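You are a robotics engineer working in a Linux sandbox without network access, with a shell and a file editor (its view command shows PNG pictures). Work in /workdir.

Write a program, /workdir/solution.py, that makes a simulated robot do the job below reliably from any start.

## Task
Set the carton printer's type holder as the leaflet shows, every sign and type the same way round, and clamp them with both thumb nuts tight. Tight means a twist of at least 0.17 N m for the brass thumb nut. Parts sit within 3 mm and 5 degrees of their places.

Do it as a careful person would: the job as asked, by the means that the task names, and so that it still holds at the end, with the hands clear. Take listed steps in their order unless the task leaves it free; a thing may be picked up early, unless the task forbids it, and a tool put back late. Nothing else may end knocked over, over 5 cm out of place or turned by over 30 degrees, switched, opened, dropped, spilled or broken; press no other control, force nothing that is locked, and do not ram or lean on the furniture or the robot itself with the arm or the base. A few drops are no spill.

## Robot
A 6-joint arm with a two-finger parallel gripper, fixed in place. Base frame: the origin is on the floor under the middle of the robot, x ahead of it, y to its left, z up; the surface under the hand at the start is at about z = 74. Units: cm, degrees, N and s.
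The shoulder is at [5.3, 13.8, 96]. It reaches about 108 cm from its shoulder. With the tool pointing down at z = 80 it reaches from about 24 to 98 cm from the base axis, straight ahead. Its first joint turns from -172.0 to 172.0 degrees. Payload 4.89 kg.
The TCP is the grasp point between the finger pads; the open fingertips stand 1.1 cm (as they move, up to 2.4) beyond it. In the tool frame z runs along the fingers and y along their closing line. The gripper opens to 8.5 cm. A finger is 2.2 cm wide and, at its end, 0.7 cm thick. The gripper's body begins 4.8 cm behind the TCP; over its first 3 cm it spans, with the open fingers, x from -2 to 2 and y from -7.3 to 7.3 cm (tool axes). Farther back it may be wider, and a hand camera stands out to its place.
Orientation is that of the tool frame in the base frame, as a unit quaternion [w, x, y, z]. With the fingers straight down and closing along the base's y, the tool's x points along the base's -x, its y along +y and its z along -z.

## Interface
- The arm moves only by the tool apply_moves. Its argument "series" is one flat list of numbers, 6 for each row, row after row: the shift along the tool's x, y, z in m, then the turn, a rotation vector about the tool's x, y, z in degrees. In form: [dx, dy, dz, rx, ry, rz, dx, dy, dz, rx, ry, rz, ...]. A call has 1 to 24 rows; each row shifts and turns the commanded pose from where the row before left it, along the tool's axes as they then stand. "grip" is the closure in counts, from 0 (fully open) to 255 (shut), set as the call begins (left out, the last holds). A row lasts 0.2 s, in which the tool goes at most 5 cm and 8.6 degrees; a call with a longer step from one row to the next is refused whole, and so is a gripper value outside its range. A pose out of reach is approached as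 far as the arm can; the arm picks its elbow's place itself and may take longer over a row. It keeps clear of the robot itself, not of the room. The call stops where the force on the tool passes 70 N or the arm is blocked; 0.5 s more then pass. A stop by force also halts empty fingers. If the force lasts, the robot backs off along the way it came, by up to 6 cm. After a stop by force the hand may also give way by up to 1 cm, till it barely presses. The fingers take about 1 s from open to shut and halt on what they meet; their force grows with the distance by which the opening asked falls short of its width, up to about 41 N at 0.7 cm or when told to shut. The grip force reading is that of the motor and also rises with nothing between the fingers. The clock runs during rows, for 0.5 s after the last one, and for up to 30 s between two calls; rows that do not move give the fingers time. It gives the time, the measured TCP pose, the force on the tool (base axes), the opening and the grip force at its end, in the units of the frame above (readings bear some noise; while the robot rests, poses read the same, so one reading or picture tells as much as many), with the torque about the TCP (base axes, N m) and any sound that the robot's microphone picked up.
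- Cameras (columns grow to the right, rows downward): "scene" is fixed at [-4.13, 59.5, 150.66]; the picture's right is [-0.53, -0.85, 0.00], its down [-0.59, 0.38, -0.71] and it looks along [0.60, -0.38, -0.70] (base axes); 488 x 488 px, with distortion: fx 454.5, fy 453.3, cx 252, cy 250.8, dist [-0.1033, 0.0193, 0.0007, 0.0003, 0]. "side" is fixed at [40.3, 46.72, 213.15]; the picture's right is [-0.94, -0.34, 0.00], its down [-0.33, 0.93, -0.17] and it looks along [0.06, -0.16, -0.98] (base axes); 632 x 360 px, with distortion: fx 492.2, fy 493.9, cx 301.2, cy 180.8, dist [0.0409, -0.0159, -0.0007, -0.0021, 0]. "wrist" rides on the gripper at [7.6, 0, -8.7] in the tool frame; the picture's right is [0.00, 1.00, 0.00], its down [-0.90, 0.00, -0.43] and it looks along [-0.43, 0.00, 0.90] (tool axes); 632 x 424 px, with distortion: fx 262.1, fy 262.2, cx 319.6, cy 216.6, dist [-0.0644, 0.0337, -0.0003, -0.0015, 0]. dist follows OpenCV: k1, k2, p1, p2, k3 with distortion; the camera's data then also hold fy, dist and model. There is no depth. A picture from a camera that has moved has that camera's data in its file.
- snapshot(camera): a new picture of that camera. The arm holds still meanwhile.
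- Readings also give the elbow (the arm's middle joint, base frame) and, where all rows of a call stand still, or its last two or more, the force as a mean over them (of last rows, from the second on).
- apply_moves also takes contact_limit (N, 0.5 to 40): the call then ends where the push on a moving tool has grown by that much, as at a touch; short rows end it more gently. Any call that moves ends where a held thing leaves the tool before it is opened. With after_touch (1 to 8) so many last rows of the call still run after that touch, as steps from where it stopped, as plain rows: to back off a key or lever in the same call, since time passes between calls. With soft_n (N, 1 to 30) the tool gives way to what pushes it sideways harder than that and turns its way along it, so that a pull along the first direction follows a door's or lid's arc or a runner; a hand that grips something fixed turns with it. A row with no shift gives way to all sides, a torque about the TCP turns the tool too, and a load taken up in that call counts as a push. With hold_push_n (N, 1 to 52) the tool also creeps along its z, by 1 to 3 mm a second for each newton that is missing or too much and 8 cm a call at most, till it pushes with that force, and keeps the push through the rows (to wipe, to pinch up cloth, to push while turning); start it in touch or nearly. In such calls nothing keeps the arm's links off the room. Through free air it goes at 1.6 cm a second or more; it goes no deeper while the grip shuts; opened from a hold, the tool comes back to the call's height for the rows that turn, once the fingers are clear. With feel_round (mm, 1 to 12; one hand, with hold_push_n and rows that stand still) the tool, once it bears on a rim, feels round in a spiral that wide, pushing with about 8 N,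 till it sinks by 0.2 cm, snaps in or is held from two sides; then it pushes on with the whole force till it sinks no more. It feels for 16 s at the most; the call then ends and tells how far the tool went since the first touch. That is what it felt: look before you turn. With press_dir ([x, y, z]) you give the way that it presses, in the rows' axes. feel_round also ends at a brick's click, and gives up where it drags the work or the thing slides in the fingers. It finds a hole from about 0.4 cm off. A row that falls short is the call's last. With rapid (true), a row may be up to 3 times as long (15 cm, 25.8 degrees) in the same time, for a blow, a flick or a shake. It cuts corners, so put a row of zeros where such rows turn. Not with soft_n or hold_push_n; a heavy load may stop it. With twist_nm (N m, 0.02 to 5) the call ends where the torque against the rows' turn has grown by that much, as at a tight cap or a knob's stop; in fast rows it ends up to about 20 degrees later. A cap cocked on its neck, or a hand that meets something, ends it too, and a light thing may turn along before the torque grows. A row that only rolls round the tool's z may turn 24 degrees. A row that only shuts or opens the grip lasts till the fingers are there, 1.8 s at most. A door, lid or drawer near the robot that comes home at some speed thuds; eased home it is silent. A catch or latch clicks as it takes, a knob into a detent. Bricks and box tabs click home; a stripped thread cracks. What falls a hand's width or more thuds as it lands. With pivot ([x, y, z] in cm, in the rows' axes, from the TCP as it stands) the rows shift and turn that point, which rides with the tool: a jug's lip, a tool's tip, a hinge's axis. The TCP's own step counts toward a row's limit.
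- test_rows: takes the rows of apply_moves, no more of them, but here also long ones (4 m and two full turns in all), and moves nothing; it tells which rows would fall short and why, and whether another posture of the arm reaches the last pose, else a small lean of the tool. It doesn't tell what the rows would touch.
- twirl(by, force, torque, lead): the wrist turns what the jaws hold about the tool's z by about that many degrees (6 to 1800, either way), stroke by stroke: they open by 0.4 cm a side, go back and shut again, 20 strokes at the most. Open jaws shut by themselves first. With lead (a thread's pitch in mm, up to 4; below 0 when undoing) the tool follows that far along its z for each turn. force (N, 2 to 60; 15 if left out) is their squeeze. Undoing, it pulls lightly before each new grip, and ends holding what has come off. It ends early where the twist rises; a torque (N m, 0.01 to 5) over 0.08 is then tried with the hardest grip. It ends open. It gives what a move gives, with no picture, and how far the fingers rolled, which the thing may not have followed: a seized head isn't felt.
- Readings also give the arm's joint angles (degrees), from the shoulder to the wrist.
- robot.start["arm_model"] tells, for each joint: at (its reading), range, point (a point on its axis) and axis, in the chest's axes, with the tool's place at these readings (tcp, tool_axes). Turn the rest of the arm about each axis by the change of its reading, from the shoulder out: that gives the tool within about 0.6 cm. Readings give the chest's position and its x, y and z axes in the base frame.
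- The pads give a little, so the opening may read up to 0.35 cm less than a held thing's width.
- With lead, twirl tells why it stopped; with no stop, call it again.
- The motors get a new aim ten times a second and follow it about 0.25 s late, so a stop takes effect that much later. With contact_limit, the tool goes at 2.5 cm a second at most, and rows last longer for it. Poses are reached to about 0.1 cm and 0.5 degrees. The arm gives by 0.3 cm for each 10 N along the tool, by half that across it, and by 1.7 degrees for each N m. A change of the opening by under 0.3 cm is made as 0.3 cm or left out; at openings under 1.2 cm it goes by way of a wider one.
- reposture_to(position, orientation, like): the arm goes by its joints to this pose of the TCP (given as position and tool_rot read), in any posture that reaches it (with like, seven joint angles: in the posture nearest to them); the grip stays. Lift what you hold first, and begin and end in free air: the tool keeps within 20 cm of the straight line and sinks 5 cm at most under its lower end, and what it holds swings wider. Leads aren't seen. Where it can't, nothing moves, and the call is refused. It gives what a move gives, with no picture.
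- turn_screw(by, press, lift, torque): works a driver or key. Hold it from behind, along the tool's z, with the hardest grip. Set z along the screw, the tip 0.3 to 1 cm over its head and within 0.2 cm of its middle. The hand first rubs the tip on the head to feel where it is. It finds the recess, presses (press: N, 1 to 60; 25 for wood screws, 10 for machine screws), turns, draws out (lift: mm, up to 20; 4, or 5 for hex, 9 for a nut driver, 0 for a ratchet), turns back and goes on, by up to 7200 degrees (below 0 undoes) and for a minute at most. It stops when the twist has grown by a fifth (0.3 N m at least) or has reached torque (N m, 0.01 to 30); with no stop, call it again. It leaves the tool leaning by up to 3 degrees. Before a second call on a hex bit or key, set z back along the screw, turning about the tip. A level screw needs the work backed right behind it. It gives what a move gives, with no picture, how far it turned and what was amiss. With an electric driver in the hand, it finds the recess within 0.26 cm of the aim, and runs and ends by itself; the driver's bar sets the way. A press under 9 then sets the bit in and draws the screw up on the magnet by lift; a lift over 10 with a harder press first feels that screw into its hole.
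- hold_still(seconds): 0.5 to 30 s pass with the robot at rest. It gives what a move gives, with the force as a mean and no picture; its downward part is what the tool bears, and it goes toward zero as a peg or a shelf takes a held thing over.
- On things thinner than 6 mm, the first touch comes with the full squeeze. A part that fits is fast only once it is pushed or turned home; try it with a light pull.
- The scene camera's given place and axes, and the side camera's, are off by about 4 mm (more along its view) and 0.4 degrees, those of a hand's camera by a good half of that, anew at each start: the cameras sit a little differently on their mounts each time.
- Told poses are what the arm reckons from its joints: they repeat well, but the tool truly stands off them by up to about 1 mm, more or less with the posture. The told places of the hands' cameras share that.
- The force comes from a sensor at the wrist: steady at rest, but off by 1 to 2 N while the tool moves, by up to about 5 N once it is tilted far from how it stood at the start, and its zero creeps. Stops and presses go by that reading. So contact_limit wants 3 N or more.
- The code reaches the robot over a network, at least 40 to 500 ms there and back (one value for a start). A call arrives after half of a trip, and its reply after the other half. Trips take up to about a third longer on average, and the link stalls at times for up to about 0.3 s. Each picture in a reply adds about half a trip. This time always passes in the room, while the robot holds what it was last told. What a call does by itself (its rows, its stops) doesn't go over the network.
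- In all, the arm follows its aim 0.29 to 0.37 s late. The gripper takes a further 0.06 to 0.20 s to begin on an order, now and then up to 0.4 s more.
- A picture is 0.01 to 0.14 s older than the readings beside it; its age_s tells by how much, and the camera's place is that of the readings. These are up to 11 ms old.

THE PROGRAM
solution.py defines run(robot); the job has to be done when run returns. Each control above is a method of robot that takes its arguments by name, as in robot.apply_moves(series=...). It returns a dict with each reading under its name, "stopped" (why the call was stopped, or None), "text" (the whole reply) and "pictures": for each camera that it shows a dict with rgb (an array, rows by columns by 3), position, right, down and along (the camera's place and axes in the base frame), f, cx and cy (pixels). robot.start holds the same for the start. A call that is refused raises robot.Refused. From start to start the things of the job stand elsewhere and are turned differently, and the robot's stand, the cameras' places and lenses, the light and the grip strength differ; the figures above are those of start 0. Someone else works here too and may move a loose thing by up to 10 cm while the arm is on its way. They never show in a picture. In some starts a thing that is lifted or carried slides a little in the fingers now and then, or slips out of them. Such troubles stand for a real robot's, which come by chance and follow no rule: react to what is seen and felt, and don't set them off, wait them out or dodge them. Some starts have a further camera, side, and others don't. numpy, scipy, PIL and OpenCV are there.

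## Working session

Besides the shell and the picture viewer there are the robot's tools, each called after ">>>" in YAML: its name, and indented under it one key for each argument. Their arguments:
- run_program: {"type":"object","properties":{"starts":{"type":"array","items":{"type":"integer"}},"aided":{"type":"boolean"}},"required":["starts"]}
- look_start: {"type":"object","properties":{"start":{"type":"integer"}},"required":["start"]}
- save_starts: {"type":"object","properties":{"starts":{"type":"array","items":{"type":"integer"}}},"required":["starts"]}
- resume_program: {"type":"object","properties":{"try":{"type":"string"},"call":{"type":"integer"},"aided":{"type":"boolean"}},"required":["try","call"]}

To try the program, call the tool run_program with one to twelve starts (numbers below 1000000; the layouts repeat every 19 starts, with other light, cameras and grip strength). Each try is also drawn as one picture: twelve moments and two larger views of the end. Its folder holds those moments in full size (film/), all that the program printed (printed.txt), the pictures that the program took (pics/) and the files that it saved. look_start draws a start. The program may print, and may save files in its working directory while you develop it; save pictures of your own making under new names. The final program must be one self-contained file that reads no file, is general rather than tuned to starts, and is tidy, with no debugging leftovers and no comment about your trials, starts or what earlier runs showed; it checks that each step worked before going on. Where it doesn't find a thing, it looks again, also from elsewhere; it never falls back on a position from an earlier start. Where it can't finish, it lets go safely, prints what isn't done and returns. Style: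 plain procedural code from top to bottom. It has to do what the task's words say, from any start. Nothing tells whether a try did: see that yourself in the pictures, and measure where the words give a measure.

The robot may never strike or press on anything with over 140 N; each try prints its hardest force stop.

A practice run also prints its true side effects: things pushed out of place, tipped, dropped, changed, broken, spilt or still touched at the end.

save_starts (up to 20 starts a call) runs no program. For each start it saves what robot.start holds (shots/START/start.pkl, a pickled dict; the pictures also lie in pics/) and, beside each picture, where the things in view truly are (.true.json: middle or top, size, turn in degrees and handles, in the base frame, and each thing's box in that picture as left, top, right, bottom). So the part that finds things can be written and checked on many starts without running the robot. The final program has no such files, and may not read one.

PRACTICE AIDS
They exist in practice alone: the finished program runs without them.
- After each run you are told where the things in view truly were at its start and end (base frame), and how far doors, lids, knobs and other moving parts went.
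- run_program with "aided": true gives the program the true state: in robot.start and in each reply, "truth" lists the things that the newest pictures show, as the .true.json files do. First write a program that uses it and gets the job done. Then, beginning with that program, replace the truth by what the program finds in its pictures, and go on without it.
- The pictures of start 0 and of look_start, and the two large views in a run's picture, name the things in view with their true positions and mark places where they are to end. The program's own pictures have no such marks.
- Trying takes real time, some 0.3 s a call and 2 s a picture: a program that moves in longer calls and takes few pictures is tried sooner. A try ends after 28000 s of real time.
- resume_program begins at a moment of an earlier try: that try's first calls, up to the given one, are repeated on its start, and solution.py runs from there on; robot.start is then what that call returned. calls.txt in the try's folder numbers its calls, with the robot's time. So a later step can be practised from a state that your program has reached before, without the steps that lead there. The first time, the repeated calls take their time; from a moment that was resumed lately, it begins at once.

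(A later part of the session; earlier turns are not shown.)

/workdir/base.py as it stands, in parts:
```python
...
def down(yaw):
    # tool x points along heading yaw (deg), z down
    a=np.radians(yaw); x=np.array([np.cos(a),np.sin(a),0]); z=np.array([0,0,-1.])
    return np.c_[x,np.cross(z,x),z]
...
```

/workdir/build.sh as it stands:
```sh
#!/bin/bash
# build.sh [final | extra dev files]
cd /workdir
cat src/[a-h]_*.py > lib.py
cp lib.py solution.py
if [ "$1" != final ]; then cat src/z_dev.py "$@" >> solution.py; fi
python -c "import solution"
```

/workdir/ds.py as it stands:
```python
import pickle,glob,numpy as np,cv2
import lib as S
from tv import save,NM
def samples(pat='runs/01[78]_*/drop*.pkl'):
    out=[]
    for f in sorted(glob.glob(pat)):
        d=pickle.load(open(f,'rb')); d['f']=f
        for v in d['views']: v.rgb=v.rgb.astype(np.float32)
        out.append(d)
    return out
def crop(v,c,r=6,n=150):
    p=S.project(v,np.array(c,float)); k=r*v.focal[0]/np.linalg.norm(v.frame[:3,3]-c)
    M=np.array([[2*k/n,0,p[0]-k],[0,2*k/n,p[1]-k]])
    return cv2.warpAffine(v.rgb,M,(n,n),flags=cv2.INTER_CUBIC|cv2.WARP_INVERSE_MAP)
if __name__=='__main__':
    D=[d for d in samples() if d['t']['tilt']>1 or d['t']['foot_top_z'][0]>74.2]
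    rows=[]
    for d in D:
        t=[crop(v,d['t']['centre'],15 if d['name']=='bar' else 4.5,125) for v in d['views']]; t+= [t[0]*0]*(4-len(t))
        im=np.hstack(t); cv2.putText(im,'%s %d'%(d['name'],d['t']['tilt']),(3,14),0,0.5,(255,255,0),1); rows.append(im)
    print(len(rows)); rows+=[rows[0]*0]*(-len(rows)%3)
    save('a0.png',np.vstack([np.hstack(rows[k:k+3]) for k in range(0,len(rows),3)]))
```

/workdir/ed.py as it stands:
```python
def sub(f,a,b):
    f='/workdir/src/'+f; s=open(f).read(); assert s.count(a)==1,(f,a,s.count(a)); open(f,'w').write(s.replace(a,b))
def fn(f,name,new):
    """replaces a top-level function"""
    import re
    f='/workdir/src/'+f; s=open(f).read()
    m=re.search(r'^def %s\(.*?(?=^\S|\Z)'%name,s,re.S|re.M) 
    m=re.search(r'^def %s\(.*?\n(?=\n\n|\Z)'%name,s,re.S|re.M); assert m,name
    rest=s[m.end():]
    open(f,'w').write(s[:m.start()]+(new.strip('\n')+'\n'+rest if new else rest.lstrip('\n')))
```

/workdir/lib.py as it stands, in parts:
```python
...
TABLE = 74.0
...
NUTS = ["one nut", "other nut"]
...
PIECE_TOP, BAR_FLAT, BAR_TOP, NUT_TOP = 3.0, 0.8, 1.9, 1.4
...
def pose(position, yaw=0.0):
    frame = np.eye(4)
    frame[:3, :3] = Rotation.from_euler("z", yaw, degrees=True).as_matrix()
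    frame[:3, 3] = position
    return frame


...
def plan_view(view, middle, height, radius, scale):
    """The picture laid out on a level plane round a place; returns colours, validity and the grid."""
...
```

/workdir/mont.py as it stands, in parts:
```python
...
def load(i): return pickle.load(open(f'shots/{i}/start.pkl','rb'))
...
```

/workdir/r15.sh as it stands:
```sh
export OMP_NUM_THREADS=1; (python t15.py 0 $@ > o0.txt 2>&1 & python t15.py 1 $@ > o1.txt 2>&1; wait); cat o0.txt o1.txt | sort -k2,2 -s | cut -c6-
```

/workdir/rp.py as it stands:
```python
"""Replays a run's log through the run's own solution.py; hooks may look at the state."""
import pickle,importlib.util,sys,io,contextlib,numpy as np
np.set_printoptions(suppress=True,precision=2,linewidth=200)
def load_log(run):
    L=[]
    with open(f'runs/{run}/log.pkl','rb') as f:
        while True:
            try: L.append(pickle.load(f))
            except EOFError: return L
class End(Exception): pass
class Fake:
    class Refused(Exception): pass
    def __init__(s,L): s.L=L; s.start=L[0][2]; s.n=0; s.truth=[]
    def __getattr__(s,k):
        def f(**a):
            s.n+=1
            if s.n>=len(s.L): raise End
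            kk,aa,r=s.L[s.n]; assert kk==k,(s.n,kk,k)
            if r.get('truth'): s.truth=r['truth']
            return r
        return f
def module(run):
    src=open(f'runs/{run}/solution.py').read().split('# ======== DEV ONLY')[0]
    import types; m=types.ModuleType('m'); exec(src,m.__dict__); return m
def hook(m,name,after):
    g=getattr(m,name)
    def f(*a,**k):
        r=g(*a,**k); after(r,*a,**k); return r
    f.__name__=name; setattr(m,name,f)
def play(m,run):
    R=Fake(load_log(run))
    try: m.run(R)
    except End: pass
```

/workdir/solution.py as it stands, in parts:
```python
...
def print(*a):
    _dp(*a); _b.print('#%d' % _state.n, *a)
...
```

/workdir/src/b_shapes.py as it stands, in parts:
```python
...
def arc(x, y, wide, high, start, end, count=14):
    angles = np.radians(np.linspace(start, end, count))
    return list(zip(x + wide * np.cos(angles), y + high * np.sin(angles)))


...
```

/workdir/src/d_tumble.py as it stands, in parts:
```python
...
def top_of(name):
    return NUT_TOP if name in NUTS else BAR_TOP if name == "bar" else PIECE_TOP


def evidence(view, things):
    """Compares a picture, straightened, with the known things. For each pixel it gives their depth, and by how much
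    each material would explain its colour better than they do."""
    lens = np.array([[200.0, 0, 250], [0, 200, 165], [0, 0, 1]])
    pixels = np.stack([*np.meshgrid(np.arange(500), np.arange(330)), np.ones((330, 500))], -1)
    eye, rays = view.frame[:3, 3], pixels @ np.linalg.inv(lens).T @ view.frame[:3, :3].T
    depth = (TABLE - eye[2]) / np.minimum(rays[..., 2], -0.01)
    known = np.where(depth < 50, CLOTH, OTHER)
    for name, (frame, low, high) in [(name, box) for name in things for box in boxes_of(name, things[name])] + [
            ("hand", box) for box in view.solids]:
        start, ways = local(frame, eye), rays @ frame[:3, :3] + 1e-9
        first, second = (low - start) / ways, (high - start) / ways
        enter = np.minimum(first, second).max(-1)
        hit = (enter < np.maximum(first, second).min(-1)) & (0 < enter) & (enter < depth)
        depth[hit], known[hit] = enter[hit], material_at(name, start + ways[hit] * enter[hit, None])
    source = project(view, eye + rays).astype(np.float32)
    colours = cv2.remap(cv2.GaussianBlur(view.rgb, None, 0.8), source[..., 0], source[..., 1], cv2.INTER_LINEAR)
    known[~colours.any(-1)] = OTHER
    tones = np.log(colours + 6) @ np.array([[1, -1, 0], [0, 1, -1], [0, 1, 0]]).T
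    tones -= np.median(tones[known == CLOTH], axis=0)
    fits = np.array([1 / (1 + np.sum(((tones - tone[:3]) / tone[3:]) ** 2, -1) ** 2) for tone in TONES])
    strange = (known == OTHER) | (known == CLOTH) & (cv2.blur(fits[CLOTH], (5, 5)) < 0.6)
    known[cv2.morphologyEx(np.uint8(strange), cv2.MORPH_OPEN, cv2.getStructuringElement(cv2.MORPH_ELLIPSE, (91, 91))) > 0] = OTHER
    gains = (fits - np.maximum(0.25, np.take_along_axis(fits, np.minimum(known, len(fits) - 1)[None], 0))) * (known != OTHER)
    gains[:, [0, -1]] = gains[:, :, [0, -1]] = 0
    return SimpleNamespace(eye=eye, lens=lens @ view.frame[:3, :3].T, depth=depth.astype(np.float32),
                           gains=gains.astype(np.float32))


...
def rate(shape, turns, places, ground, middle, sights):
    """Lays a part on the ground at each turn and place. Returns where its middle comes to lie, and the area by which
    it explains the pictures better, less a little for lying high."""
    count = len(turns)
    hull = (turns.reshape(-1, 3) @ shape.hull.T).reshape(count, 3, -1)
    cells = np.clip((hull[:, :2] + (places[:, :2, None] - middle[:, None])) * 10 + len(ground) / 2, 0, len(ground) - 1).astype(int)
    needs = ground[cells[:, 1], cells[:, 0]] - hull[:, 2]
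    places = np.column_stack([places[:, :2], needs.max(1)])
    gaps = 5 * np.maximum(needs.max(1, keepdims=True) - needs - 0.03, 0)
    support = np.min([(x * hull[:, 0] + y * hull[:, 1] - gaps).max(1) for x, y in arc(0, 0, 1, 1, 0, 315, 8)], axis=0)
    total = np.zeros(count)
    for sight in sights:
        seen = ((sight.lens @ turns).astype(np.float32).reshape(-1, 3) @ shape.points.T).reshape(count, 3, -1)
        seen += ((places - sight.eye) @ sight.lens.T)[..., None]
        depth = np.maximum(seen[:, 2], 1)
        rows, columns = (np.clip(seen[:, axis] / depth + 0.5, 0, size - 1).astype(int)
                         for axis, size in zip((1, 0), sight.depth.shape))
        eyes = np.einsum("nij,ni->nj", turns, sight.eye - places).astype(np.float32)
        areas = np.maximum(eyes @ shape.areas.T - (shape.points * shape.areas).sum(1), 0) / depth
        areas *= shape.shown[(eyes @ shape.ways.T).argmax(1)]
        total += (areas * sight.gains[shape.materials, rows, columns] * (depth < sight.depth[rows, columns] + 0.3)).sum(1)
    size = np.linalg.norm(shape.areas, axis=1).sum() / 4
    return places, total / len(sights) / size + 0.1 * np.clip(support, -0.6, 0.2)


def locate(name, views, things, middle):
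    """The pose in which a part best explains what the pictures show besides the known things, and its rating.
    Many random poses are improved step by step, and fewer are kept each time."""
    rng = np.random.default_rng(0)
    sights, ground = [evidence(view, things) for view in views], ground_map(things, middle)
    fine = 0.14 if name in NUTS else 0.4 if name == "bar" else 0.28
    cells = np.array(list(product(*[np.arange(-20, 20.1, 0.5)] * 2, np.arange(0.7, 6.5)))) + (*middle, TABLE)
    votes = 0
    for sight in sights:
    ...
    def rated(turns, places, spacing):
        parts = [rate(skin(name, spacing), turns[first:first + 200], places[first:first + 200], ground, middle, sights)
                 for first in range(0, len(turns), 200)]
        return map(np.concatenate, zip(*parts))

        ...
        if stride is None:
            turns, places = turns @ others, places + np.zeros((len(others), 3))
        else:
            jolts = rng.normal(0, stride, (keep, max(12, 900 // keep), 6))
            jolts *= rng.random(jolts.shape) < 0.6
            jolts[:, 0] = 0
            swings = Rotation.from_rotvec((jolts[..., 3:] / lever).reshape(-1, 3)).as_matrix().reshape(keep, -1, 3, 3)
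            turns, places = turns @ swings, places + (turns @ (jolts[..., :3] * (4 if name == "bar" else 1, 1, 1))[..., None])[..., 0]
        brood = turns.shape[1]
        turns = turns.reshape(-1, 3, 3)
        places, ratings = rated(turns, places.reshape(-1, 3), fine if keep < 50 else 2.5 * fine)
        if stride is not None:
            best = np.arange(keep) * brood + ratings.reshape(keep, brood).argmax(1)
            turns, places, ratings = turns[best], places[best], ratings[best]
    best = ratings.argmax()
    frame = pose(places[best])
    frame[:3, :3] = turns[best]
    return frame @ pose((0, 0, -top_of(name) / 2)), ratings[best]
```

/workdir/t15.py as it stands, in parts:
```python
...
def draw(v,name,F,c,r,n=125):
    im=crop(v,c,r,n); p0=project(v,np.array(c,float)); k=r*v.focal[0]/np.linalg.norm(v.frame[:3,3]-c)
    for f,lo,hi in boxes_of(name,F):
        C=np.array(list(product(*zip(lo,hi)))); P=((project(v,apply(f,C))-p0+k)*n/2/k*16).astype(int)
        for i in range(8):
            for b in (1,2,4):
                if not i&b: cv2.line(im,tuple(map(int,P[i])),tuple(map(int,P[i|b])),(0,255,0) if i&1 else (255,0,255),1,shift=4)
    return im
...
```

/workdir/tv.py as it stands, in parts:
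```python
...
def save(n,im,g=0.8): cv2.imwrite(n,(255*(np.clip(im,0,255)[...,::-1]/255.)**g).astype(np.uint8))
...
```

```bash
cd /workdir && export OMP_NUM_THREADS=1 && cat > t18.py <<'E'
from ds import *
from lib import *
import sys
from t15 import draw
D={d['f'][9:-4]:d for d in samples()}; L={**pickle.load(open('loc0.pkl','rb')),**pickle.load(open('loc1.pkl','rb'))}
rows=[]
for key in sys.argv[1:]:
    d=D[key]; r=[np.clip(draw(v,d['name'],L[d['f']],d['t']['centre'],15 if d['name']=='bar' else 4,370)*1.3,0,255) for v in d['views']]
    rows.append(np.hstack((r+[r[0]*0])[:4]))
save('a0.png',np.vstack(rows))
E
python t18.py start17/drop06 start16/drop05 start16/drop02
```

```text
(no output)
```

View /workdir/a0.png

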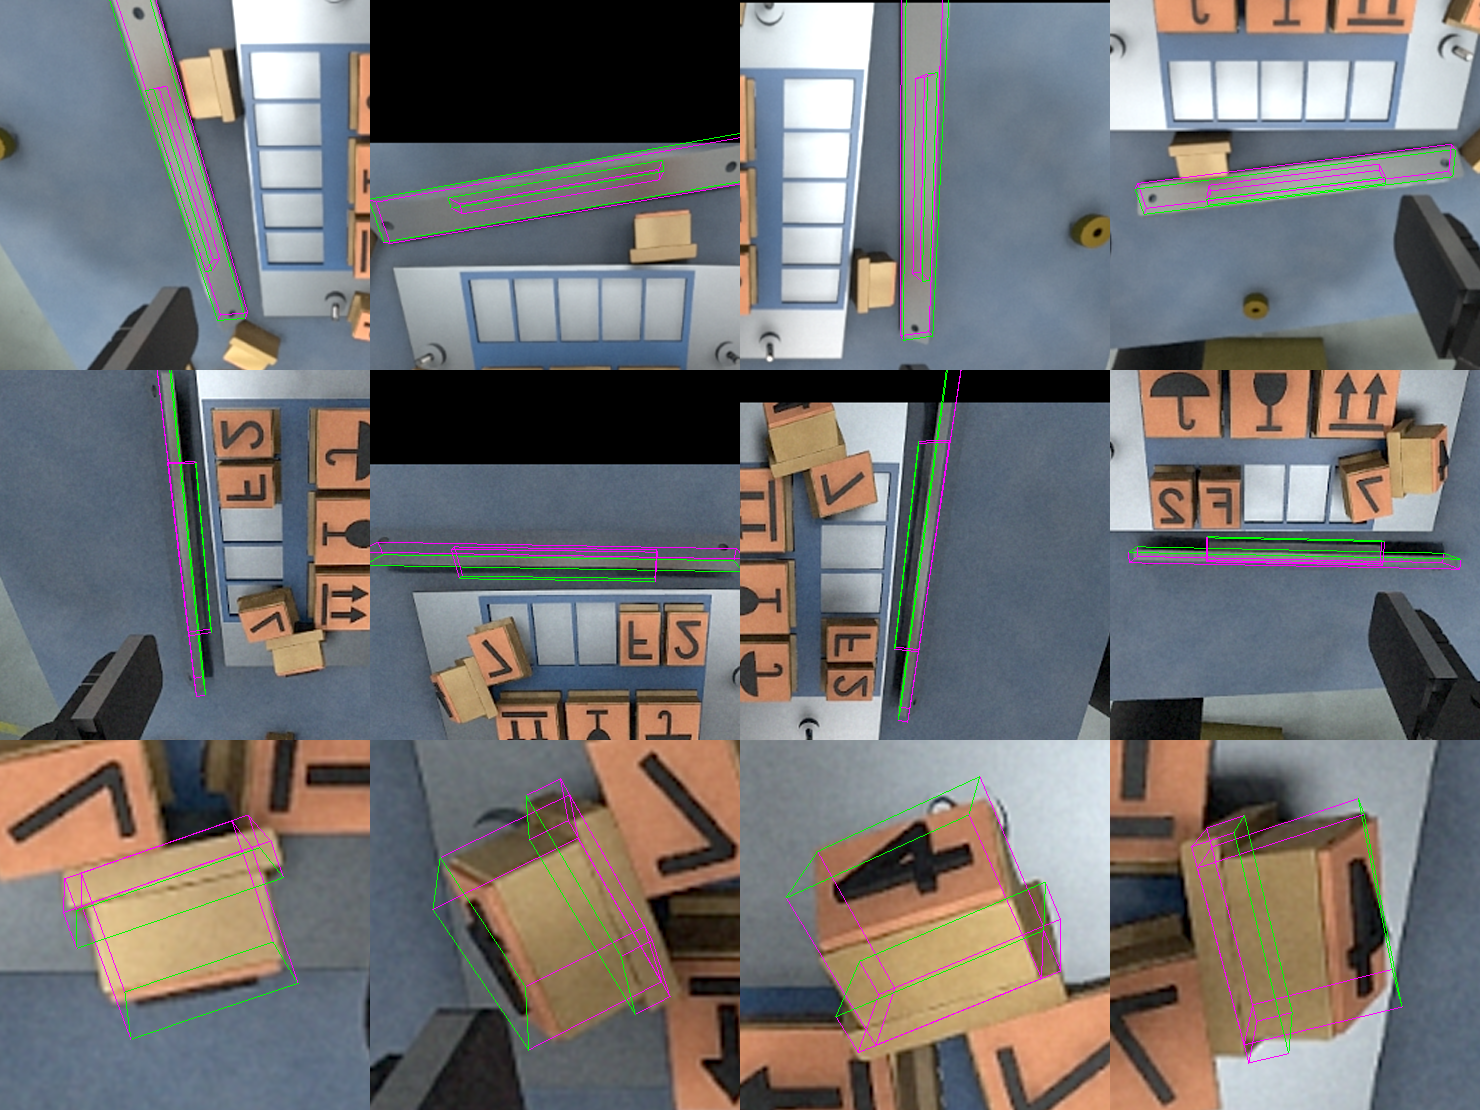

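```bash
cd /workdir && export OMP_NUM_THREADS=1 && python - <<'E'
from ed import *
sub('d_tumble.py','''    needs = ground[cells[:, 1], cells[:, 0]] - hull[:, 2]
    places = np.column_stack([places[:, :2], needs.max(1)])
    gaps = 5 * np.maximum(needs.max(1, keepdims=True) - needs - 0.03, 0)
    support = np.min([(x * hull[:, 0] + y * hull[:, 1] - gaps).max(1) for x, y in arc(0, 0, 1, 1, 0, 315, 8)], axis=0)
''','''    places = np.column_stack([places[:, :2], (ground[cells[:, 1], cells[:, 0]] - hull[:, 2]).max(1)])
''')
sub('d_tumble.py',"+ 0.1 * np.clip(support, -0.6, 0.2)","- 0.02 * (places[:, 2] - TABLE)")
sub('d_tumble.py',"np.maximum(0.25, np.take","np.maximum(0.15, np.take")
sub('d_tumble.py','''    best = ratings.argmax()
    frame = pose(places[best])
    frame[:3, :3] = turns[best]
    return frame @ pose((0, 0, -top_of(name) / 2)), ratings[best]
''','''    best = ratings.argmax()
    turn = resting_turn(name, turns[best], places[best], views)
    frame = pose(next(rated(turn[None], places[best, None], fine))[0])
    frame[:3, :3] = turn
    return frame @ pose((0, 0, -top_of(name) / 2)), ratings[best]
''')
sub('d_tumble.py','''def locate(''','''def collar_depth(view, top):
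    """How dark the thin ring round a nut's hole is, which shows only when the nut lies upside down."""
    colours, valid, grid = plan_view(view, top, top[2], 1.4, 25)
    light = np.log(colours[..., :2].sum(-1) + 12)
    central = np.linalg.norm(grid - top, axis=-1) < 0.45
    hole = grid[central][cv2.GaussianBlur(light, None, 4)[central].argmin()]
    dents = cv2.morphologyEx(light, cv2.MORPH_BLACKHAT, cv2.getStructuringElement(cv2.MORPH_ELLIPSE, (9, 9)))
    return dents[np.abs(np.linalg.norm(grid - hole, axis=-1) - 0.72) < 0.12].mean() if valid[central].all() else np.nan


def resting_turn(name, turn, middle, views):
    """The exact resting position, if the part is near one; outlines say little on the lean of a nut or the roll of the bar."""
    yaw, pitch, roll = Rotation.from_matrix(turn).as_euler("ZYX", degrees=True)
    if name in NUTS and abs(turn[2, 2]) > 0.9:
        print([round(float(collar_depth(view, middle + (0, 0, NUT_TOP / 2))), 3) for view in views], end=' ')
        pitch, roll = 0, 180 * (np.nanmedian([collar_depth(view, middle + (0, 0, NUT_TOP / 2)) for view in views]) > 0.04)
    elif name == "bar":
        pitch *= abs(pitch) > 1.5
        roll = 0 if abs(roll) < 25 else 132 * np.sign(roll) if abs(roll) > 100 else roll
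    elif turn[2, 2] > 0.99:
        pitch = roll = 0
    return Rotation.from_euler("ZYX", (yaw, pitch, roll), degrees=True).as_matrix()


def locate(''')
E
./build.sh && sh r15.sh >/dev/null; cat o0.txt o1.txt | grep -v " [2F74R] .*tilt 0/0" | sed 's/start//'
```

```text
[0.001, 0.002, 0.004, 0.002] 6/drop00 one nut   q 0.79 err [-0.1 -0.1 -0. ] tilt 0/0 dyaw -81 z 74.7 13s
[0.003, 0.008, 0.006, 0.001] 6/drop01 one nut   q 0.74 err [-0.1 -0.1 -0. ] tilt 0/0 dyaw 129 z 74.7 12s
[0.005, 0.011, 0.007, 0.001] 6/drop02 one nut   q 0.72 err [-0.1 -0.  -0. ] tilt 0/0 dyaw -41 z 74.7 13s
[0.127, 0.164, 0.151, 0.171] 6/drop03 other nut q 0.59 err [-2.1  6.5  1.1] tilt 180/0 dyaw 44 z 74.7 13s
14/drop02 bar       q 0.54 err [-0.2 -0.   0. ] tilt 2/2 dyaw -0 z 79.3 13s
[0.004, 0.012, 0.001] 14/drop03 one nut   q 0.79 err [ 0.  -0.1 -0. ] tilt 0/0 dyaw -173 z 74.7 9s
14/drop04 one nut   q 0.47 err [ 0.1 -0.1 -0. ] tilt 133/133 dyaw -129 z 75.4 9s
[0.002, 0.011, 0.003, 0.004] 14/drop05 other nut q 0.56 err [-0.  -0.   0.1] tilt 0/0 dyaw 178 z 76.3 11s
16/drop02 4         q 0.39 err [ 0.2 -0.2 -1.1] tilt 86/50 dyaw -155 z 78.4 11s
16/drop03 R         q 0.69 err [-0.1 -0.1 -0.1] tilt 179/180 dyaw 179 z 75.5 10s
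16/drop04 bar       q 1.04 err [-0.3 -0.2  0. ] tilt 0/0 dyaw -180 z 74.9 12s
16/drop05 bar       q 0.27 err [ 0.3  0.3 -0. ] tilt 132/132 dyaw -180 z 74.9 12s
[0.057, 0.114, 0.129, 0.106] 16/drop06 one nut   q 0.74 err [-0.1 -0.2 -0. ] tilt 180/180 dyaw 176 z 74.7 11s
[0.005, 0.01, 0.005, 0.01] 16/drop07 other nut q 0.66 err [-0.1 -0.  -0.1] tilt 0/0 dyaw 163 z 76.3 11s
18/drop00 bar       q 1.08 err [-0.1 -0.2  0. ] tilt 0/0 dyaw -0 z 74.9 11s
18/drop01 bar       q 0.62 err [-0.  -0.2  0.1] tilt 0/0 dyaw -0 z 79.0 12s
[0.107, 0.067, 0.099] 18/drop02 one nut   q 0.65 err [-0.  -0.1 -0. ] tilt 180/180 dyaw 66 z 75.8 8s
[0.003, 0.009, 0.003, 0.001] 18/drop03 other nut q 0.80 err [ 0.1 -0.1 -0. ] tilt 0/0 dyaw -55 z 74.7 11s
[0.058, 0.071, 0.085, 0.099] 18/drop04 other nut q 0.65 err [ 0.  -0.1 -0.3] tilt 180/167 dyaw -93 z 76.1 12s
10/drop00 umbrella  q 0.55 err [-0.2 -0.1  0.1] tilt 20/19 dyaw -1 z 76.2 14s
10/drop01 glass     q 0.53 err [-0.1 -0.1 -0.1] tilt 33/32 dyaw 1 z 78.1 14s
10/drop02 arrows    q 0.64 err [ 0. -0. -0.] tilt 14/15 dyaw -0 z 76.3 14s
10/drop03 2         q 0.75 err [-0.1 -0.3 -0.1] tilt 179/180 dyaw 1 z 75.5 11s
10/drop04 F         q 0.16 err [-0.  -0.7  0.2] tilt 74/57 dyaw 78 z 76.4 11s
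[0.016, 0.024, 0.005] 10/drop09 one nut   q 0.70 err [-0.1 -0.1 -0. ] tilt 0/0 dyaw 135 z 75.8 8s
[0.081, 0.107, 0.123, 0.085] 10/drop10 other nut q 0.74 err [-0.  -0.1 -0. ] tilt 180/180 dyaw -126 z 74.7 13s
15/drop00 2         q 0.62 err [-0.1 -0.1  0. ] tilt 90/90 dyaw 30 z 75.4 9s
15/drop01 bar       q 1.08 err [-0.2 -0.2  0. ] tilt 0/0 dyaw -0 z 74.9 13s
15/drop02 bar       q 0.42 err [ 0.1  0.1 -0. ] tilt 132/132 dyaw -0 z 74.9 11s
15/drop03 one nut   q 0.51 err [ 0.   0.  -0.1] tilt 90/90 dyaw 179 z 75.3 8s
[0.075, 0.095, 0.088, 0.104] 15/drop04 other nut q 0.77 err [ 0.  -0.1 -0. ] tilt 180/180 dyaw 59 z 74.7 12s
17/drop02 7         q 0.62 err [-0.  -0.2  0. ] tilt 91/90 dyaw 2 z 75.4 9s
17/drop04 R         q 0.65 err [ 0.  -0.2  0. ] tilt 91/90 dyaw -5 z 75.4 10s
17/drop05 bar       q 1.09 err [-0.2 -0.1  0. ] tilt 0/0 dyaw 180 z 74.9 12s
17/drop06 bar       q 1.02 err [0.  0.1 0. ] tilt 0/132 dyaw 1 z 74.9 11s
17/drop07 one nut   q 0.43 err [ 13.9 -22.6   0.4] tilt 38/0 dyaw -78 z 74.7 11s
```

```bash
cd /workdir && export OMP_NUM_THREADS=1 && python - <<'E'
from ed import *
sub('d_tumble.py','''    places = np.column_stack([places[:, :2], (ground[cells[:, 1], cells[:, 0]] - hull[:, 2]).max(1)])
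''','''    rests = (ground[cells[:, 1], cells[:, 0]] - hull[:, 2]).max(1)
    places = np.column_stack([places[:, :2], np.maximum(places[:, 2], rests)])
''')
sub('d_tumble.py',"- 0.02 * (places[:, 2] - TABLE)","- 0.1 * np.minimum(places[:, 2] - rests, 0.5)")
sub('d_tumble.py',"""        brood = turns.shape[1]
""","""            places[:, 1::3, 2] = TABLE
        brood = turns.shape[1]
""")
sub('d_tumble.py',"frame = pose(next(rated(turn[None], places[best, None], fine))[0])","frame = pose(next(rated(turn[None], places[best, None] - (0, 0, 0.5 * (turn != turns[best]).any()), fine))[0])")
sub('d_tumble.py',"""        print([round(float(collar_depth(view, middle + (0, 0, NUT_TOP / 2))), 3) for view in views], end=' ')
""","")
sub('d_tumble.py',"""    if name in NUTS and abs(turn[2, 2]) > 0.9:
        pitch, roll = 0, 180 * (np.nanmedian([collar_depth(view, middle + (0, 0, NUT_TOP / 2)) for view in views]) > 0.04)""",
"""    if name in NUTS and abs(turn[2, 2]) > 0.85:
        pitch, roll = 0, 180 * (np.nanmedian([collar_depth(view, middle + (0, 0, NUT_TOP / 2)) for view in views]) > 0.04)""")
sub('d_tumble.py',"""    elif turn[2, 2] > 0.99:
        pitch = roll = 0
""","""    elif turn[2, 2] > 0.99:
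        pitch = roll = 0
    else:
        return turn
""")
E
./build.sh && sh r15.sh >/dev/null; cat o0.txt o1.txt | awk '{print}' | grep -v "tilt 0/0" | sed 's/start//';  cat o0.txt o1.txt | grep "tilt 0/0" | grep -o "err \[.*\]" | tr -d '\n'
```

```text
6/drop03 other nut q 0.62 err [-2.1  6.5  1.1] tilt 180/0 dyaw 162 z 74.7 12s
14/drop02 bar       q 0.65 err [ 0.   0.1 -0. ] tilt 2/2 dyaw -1 z 79.3 12s
14/drop04 one nut   q 0.49 err [ 0.1 -0.1 -0.1] tilt 133/133 dyaw 129 z 75.4 9s
16/drop02 4         q 0.44 err [-0.2 -0.1  0.6] tilt 53/50 dyaw -180 z 78.4 11s
16/drop03 R         q 0.72 err [-0.1 -0.1 -0.1] tilt 179/180 dyaw 179 z 75.5 11s
16/drop05 bar       q 0.30 err [ 0.3  0.3 -0. ] tilt 132/132 dyaw -180 z 74.9 13s
16/drop06 one nut   q 0.76 err [-0.1 -0.2 -0. ] tilt 180/180 dyaw -4 z 74.7 12s
18/drop02 one nut   q 0.69 err [-0.1 -0.1 -0. ] tilt 180/180 dyaw -113 z 75.8 9s
18/drop04 other nut q 0.68 err [ 0.1 -0.1 -0.3] tilt 180/167 dyaw -92 z 76.1 12s
10/drop00 umbrella  q 0.60 err [-0.1 -0.1  0.1] tilt 20/19 dyaw -1 z 76.2 13s
10/drop01 glass     q 0.61 err [-0.1 -0.1 -0. ] tilt 34/32 dyaw 1 z 78.1 13s
10/drop02 arrows    q 0.69 err [ 0. -0. -0.] tilt 14/15 dyaw -0 z 76.3 13s
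10/drop03 2         q 0.78 err [-0.1 -0.3 -0.1] tilt 178/180 dyaw 1 z 75.5 12s
10/drop04 F         q 0.20 err [ 0.  -0.7  0.1] tilt 74/57 dyaw 77 z 76.4 10s
10/drop10 other nut q 0.75 err [-0.  -0.1 -0. ] tilt 180/180 dyaw -110 z 74.7 13s
15/drop00 2         q 0.65 err [-0.1 -0.1  0. ] tilt 89/90 dyaw -6 z 75.4 11s
15/drop02 bar       q 0.44 err [ 0.1  0.1 -0. ] tilt 132/132 dyaw -0 z 74.9 12s
15/drop03 one nut   q 0.53 err [ 0.   0.  -0.1] tilt 90/90 dyaw 179 z 75.3 9s
15/drop04 other nut q 0.79 err [-0.  -0.1 -0. ] tilt 180/180 dyaw 167 z 74.7 12s
17/drop02 7         q 0.65 err [ 0.  -0.2  0. ] tilt 90/90 dyaw 163 z 75.4 11s
17/drop04 R         q 0.67 err [ 0.  -0.2  0. ] tilt 90/90 dyaw 79 z 75.4 11s
17/drop06 bar       q 1.04 err [0.  0.1 0. ] tilt 0/132 dyaw 1 z 74.9 12s
err [-0.  -0.1 -0. ]err [-0.1 -0.1 -0. ]err [-0.1  0.  -0. ]err [ 0.  -0.2  0. ]err [-0.  -0.2 -0.1]err [ 0.1 -0.  -0. ]err [-0.  -0.   0.1]err [ 0.  -0.1 -0. ]err [-0.1 -0.1 -0.1]err [-0.3 -0.2  0. ]err [-0.1 -0.  -0.1]err [-0.2 -0.2  0. ]err [-0.  -0.2  0.1]err [ 0.  -0.1 -0. ]err [-0.1 -0.1 -0.1]err [-0.1 -0.1  0. ]err [-0.1 -0.1  0. ]err [-0.1  0.1  1.3]err [-0.1 -0.1 -0. ]err [-0.2 -0.2  0. ]err [-0.1 -0.3  0. ]err [-0.  -0.1 -0.1]err [ 0.1 -0.1 -0. ]err [-0.2 -0.1  0. ]err [ 14.5 -22.9   1.2]
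```

```bash
cd /workdir && cp -r src src_v1 && grep -h -A1 "twirl" runs/014_start1/dev.txt | cut -c1-260 | head -20; python - <<'E'
from rp import *
L=load_log('014_start1')
t=[r for k,a,r in L if k=='twirl']
print(t[2].keys()); print(t[1]['text'][:900]); print(t[2]['text'][:900])
E
```

```text
dict_keys(['stopped', 'text', 'clock', 'position', 'tool_rot', 'wrist_force', 'mean force', 'ft_torque', 'finger_gap', 'finger_force', 'joint angles', 'elbow', 'chest position', 'chest axes', 'fingers rolled', 'strokes', 'truth', 'pictures'])
clock: 493.8
position: [52.78, 33.18, 79.92]
tool_rot: [0.003, 0.892, 0.452, -0.002]
wrist_force: [-0.1, -0.1, -0.2]
mean force: [-0.02, -0.2, -0.22]
ft_torque: [0.02, 0.0, 0.0]
finger_gap: 3.72
finger_force: 0.0
joint angles: [22.0, 28.0, 0.0, 110.6, 138.3, 90.4, 148.2]
elbow: [24.22, 8.09, 133.49]
chest position: [-0.02, 0.0, 95.99]
chest axes: [[1.0, 0.0, 0.0], [0.0, 1.0, 0.0], [0.0, 0.0, 1.0]]
fingers rolled: 900.0
strokes: 6
clock: 519.1
position: [52.75, 33.23, 79.9]
tool_rot: [0.002, 0.21, 0.978, -0.004]
wrist_force: [0.9, -0.3, -0.5]
mean force: [0.77, -0.29, -0.43]
ft_torque: [0.05, 0.13, -0.02]
finger_gap: 3.63
finger_force: 0.0
joint angles: [22.1, 28.0, 0.0, 110.7, 138.6, 90.5, 46.4]
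elbow: [24.2, 8.21, 133.48]
chest position: [-0.02, 0.0, 95.99]
chest axes: [[1.0, 0.0, 0.0], [0.0, 1.0, 0.0], [0.0, 0.0, 1.0]]
fingers rolled: 128.0
strokes: 3
stopped: the twist at the wrist rose to the torque asked forgrep: runs/014_start1/dev.txt: No such file or directory
```

```bash
cd /workdir && python - <<'E'
from rp import *
for run in ('014_start1','014_start3','014_start4'):
    L=load_log(run)
    for i,(k,a,r) in enumerate(L):
        if k=='twirl' or (i+1<len(L) and L[i+1][0]=='twirl') or (i+2<len(L) and L[i+2][0]=='twirl' and k!='snapshot'):
            nut=[t['centre'][2] for t in r.get('truth',[]) if 'nut' in t['name']]
            print(run[-1],i,k[:5],{x:y for x,y in a.items() if x!='series'},r['position'][2],'gap',r['finger_gap'],'F',r['wrist_force'][2],r.get('fingers rolled'),r.get('strokes'),(r['stopped'] or '')[:50],nut)
E
```

```text
1 220 apply {'contact_limit': 5} 80.26 gap 2.4 F 1.9 None None  [74.7, 78.0]
1 221 apply {'hold_push_n': 8, 'feel_round': 3} 80.24 gap 2.4 F -0.2 None None stopped in row 4: it sank and bears again, or is h [74.7, 78.0]
1 222 twirl {'by': 1800, 'lead': 1.0, 'torque': 0.32} 80.01 gap 3.63 F -0.3 1160.0 7  [74.7, 77.7]
1 223 twirl {'by': 1800, 'lead': 1.0, 'torque': 0.32} 79.92 gap 3.72 F -0.2 900.0 6  [74.7, 77.4]
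1 224 twirl {'by': 1800, 'lead': 1.0, 'torque': 0.32} 79.9 gap 3.63 F -0.5 128.0 3 the twist at the wrist rose to the torque asked fo [74.7, 77.4]
1 239 apply {'contact_limit': 5} 80.03 gap 2.43 F -0.4 None None stopped in row 12: the force on the tool changed b [78.0, 77.4]
1 240 apply {'hold_push_n': 8, 'feel_round': 3} 79.99 gap 2.43 F -0.4 None None stopped in row 4: it sank and bears again, or is h [78.0, 77.4]
1 241 twirl {'by': 1800, 'lead': 1.0, 'torque': 0.32} 79.83 gap 3.72 F -0.2 1000.0 7  [77.7, 77.4]
1 242 twirl {'by': 1800, 'lead': 1.0, 'torque': 0.32} 79.7 gap 3.72 F -0.4 900.0 6  [77.5, 77.4]
1 243 twirl {'by': 1800, 'lead': 1.0, 'torque': 0.32} 79.67 gap 3.63 F -0.1 279.0 4 the twist at the wrist rose to the torque asked fo [77.4, 77.4]
3 200 apply {'contact_limit': 5} 80.09 gap 2.41 F 0.7 None None stopped in row 12: the force on the tool changed b [78.0, 74.7]
3 201 apply {'hold_push_n': 8, 'feel_round': 3} 80.07 gap 2.41 F 0.9 None None stopped in row 4: it sank and bears again, or is h [78.0, 74.7]
3 202 twirl {'by': 1800, 'lead': 1.0, 'torque': 0.32} 79.86 gap 3.65 F 0.3 1150.0 7  [77.7, 74.7]
3 203 twirl {'by': 1800, 'lead': 1.0, 'torque': 0.32} 79.67 gap 3.65 F 0.3 900.0 6  [77.4, 74.7]
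3 204 twirl {'by': 1800, 'lead': 1.0, 'torque': 0.32} 79.6 gap 3.65 F 0.0 127.0 3 the twist at the wrist rose to the torque asked fo [77.4, 74.7]
3 222 apply {'contact_limit': 5} 80.16 gap 2.49 F 0.6 None None stopped in row 12: the force on the tool changed b [77.4, 78.0]
3 223 apply {'hold_push_n': 8, 'feel_round': 3} 80.13 gap 2.49 F 1.0 None None stopped in row 4: it sank and bears again, or is h [77.4, 78.0]
3 224 twirl {'by': 1800, 'lead': 1.0, 'torque': 0.32} 79.92 gap 3.71 F 0.2 990.0 7  [77.4, 77.7]
3 225 twirl {'by': 1800, 'lead': 1.0, 'torque': 0.32} 79.77 gap 3.71 F 0.6 900.0 6  [77.4, 77.5]
3 226 twirl {'by': 1800, 'lead': 1.0, 'torque': 0.32} 79.78 gap 3.65 F 0.2 304.0 4 the twist at the wrist rose to the torque asked fo [77.4, 77.4]
4 204 apply {'contact_limit': 5} 80.59 gap 2.49 F -0.9 None None stopped in row 8: the force on the tool changed by [78.5, 74.7]
4 205 apply {'hold_push_n': 8, 'feel_round': 3} 80.02 gap 2.49 F 0.6 None None stopped in row 4: it sank and bears again, or is h [78.0, 74.7]
4 206 twirl {'by': 1800, 'lead': 1.0, 'torque': 0.32} 79.66 gap 3.75 F -0.2 1170.0 7  [77.7, 74.7]
4 207 twirl {'by': 1800, 'lead': 1.0, 'torque': 0.32} 79.48 gap 3.72 F 0.0 900.0 6  [77.4, 74.7]
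4 208 twirl {'by': 1800, 'lead': 1.0, 'torque': 0.32} 79.44 gap 3.64 F 0.6 153.0 3 the twist at the wrist rose to the torque asked fo [77.4, 74.7]
4 225 apply {'contact_limit': 5} 80.08 gap 2.41 F 0.0 None None stopped in row 12: the force on the tool changed b [77.4, 78.0]
4 226 apply {'hold_push_n': 8, 'feel_round': 3} 80.03 gap 2.41 F 1.2 None None stopped in row 4: it sank and bears again, or is h [77.4, 78.0]
4 227 twirl {'by': 1800, 'lead': 1.0, 'torque': 0.32} 79.86 gap 3.72 F -0.2 1010.0 7  [77.4, 77.7]
4 228 twirl {'by': 1800, 'lead': 1.0, 'torque': 0.32} 79.66 gap 3.75 F -0.5 900.0 6  [77.4, 77.5]
4 229 twirl {'by': 1800, 'lead': 1.0, 'torque': 0.32} 79.65 gap 3.67 F 0.2 448.0 9 the twist at the wrist rose to the torque asked fo [77.4, 77.4]
```

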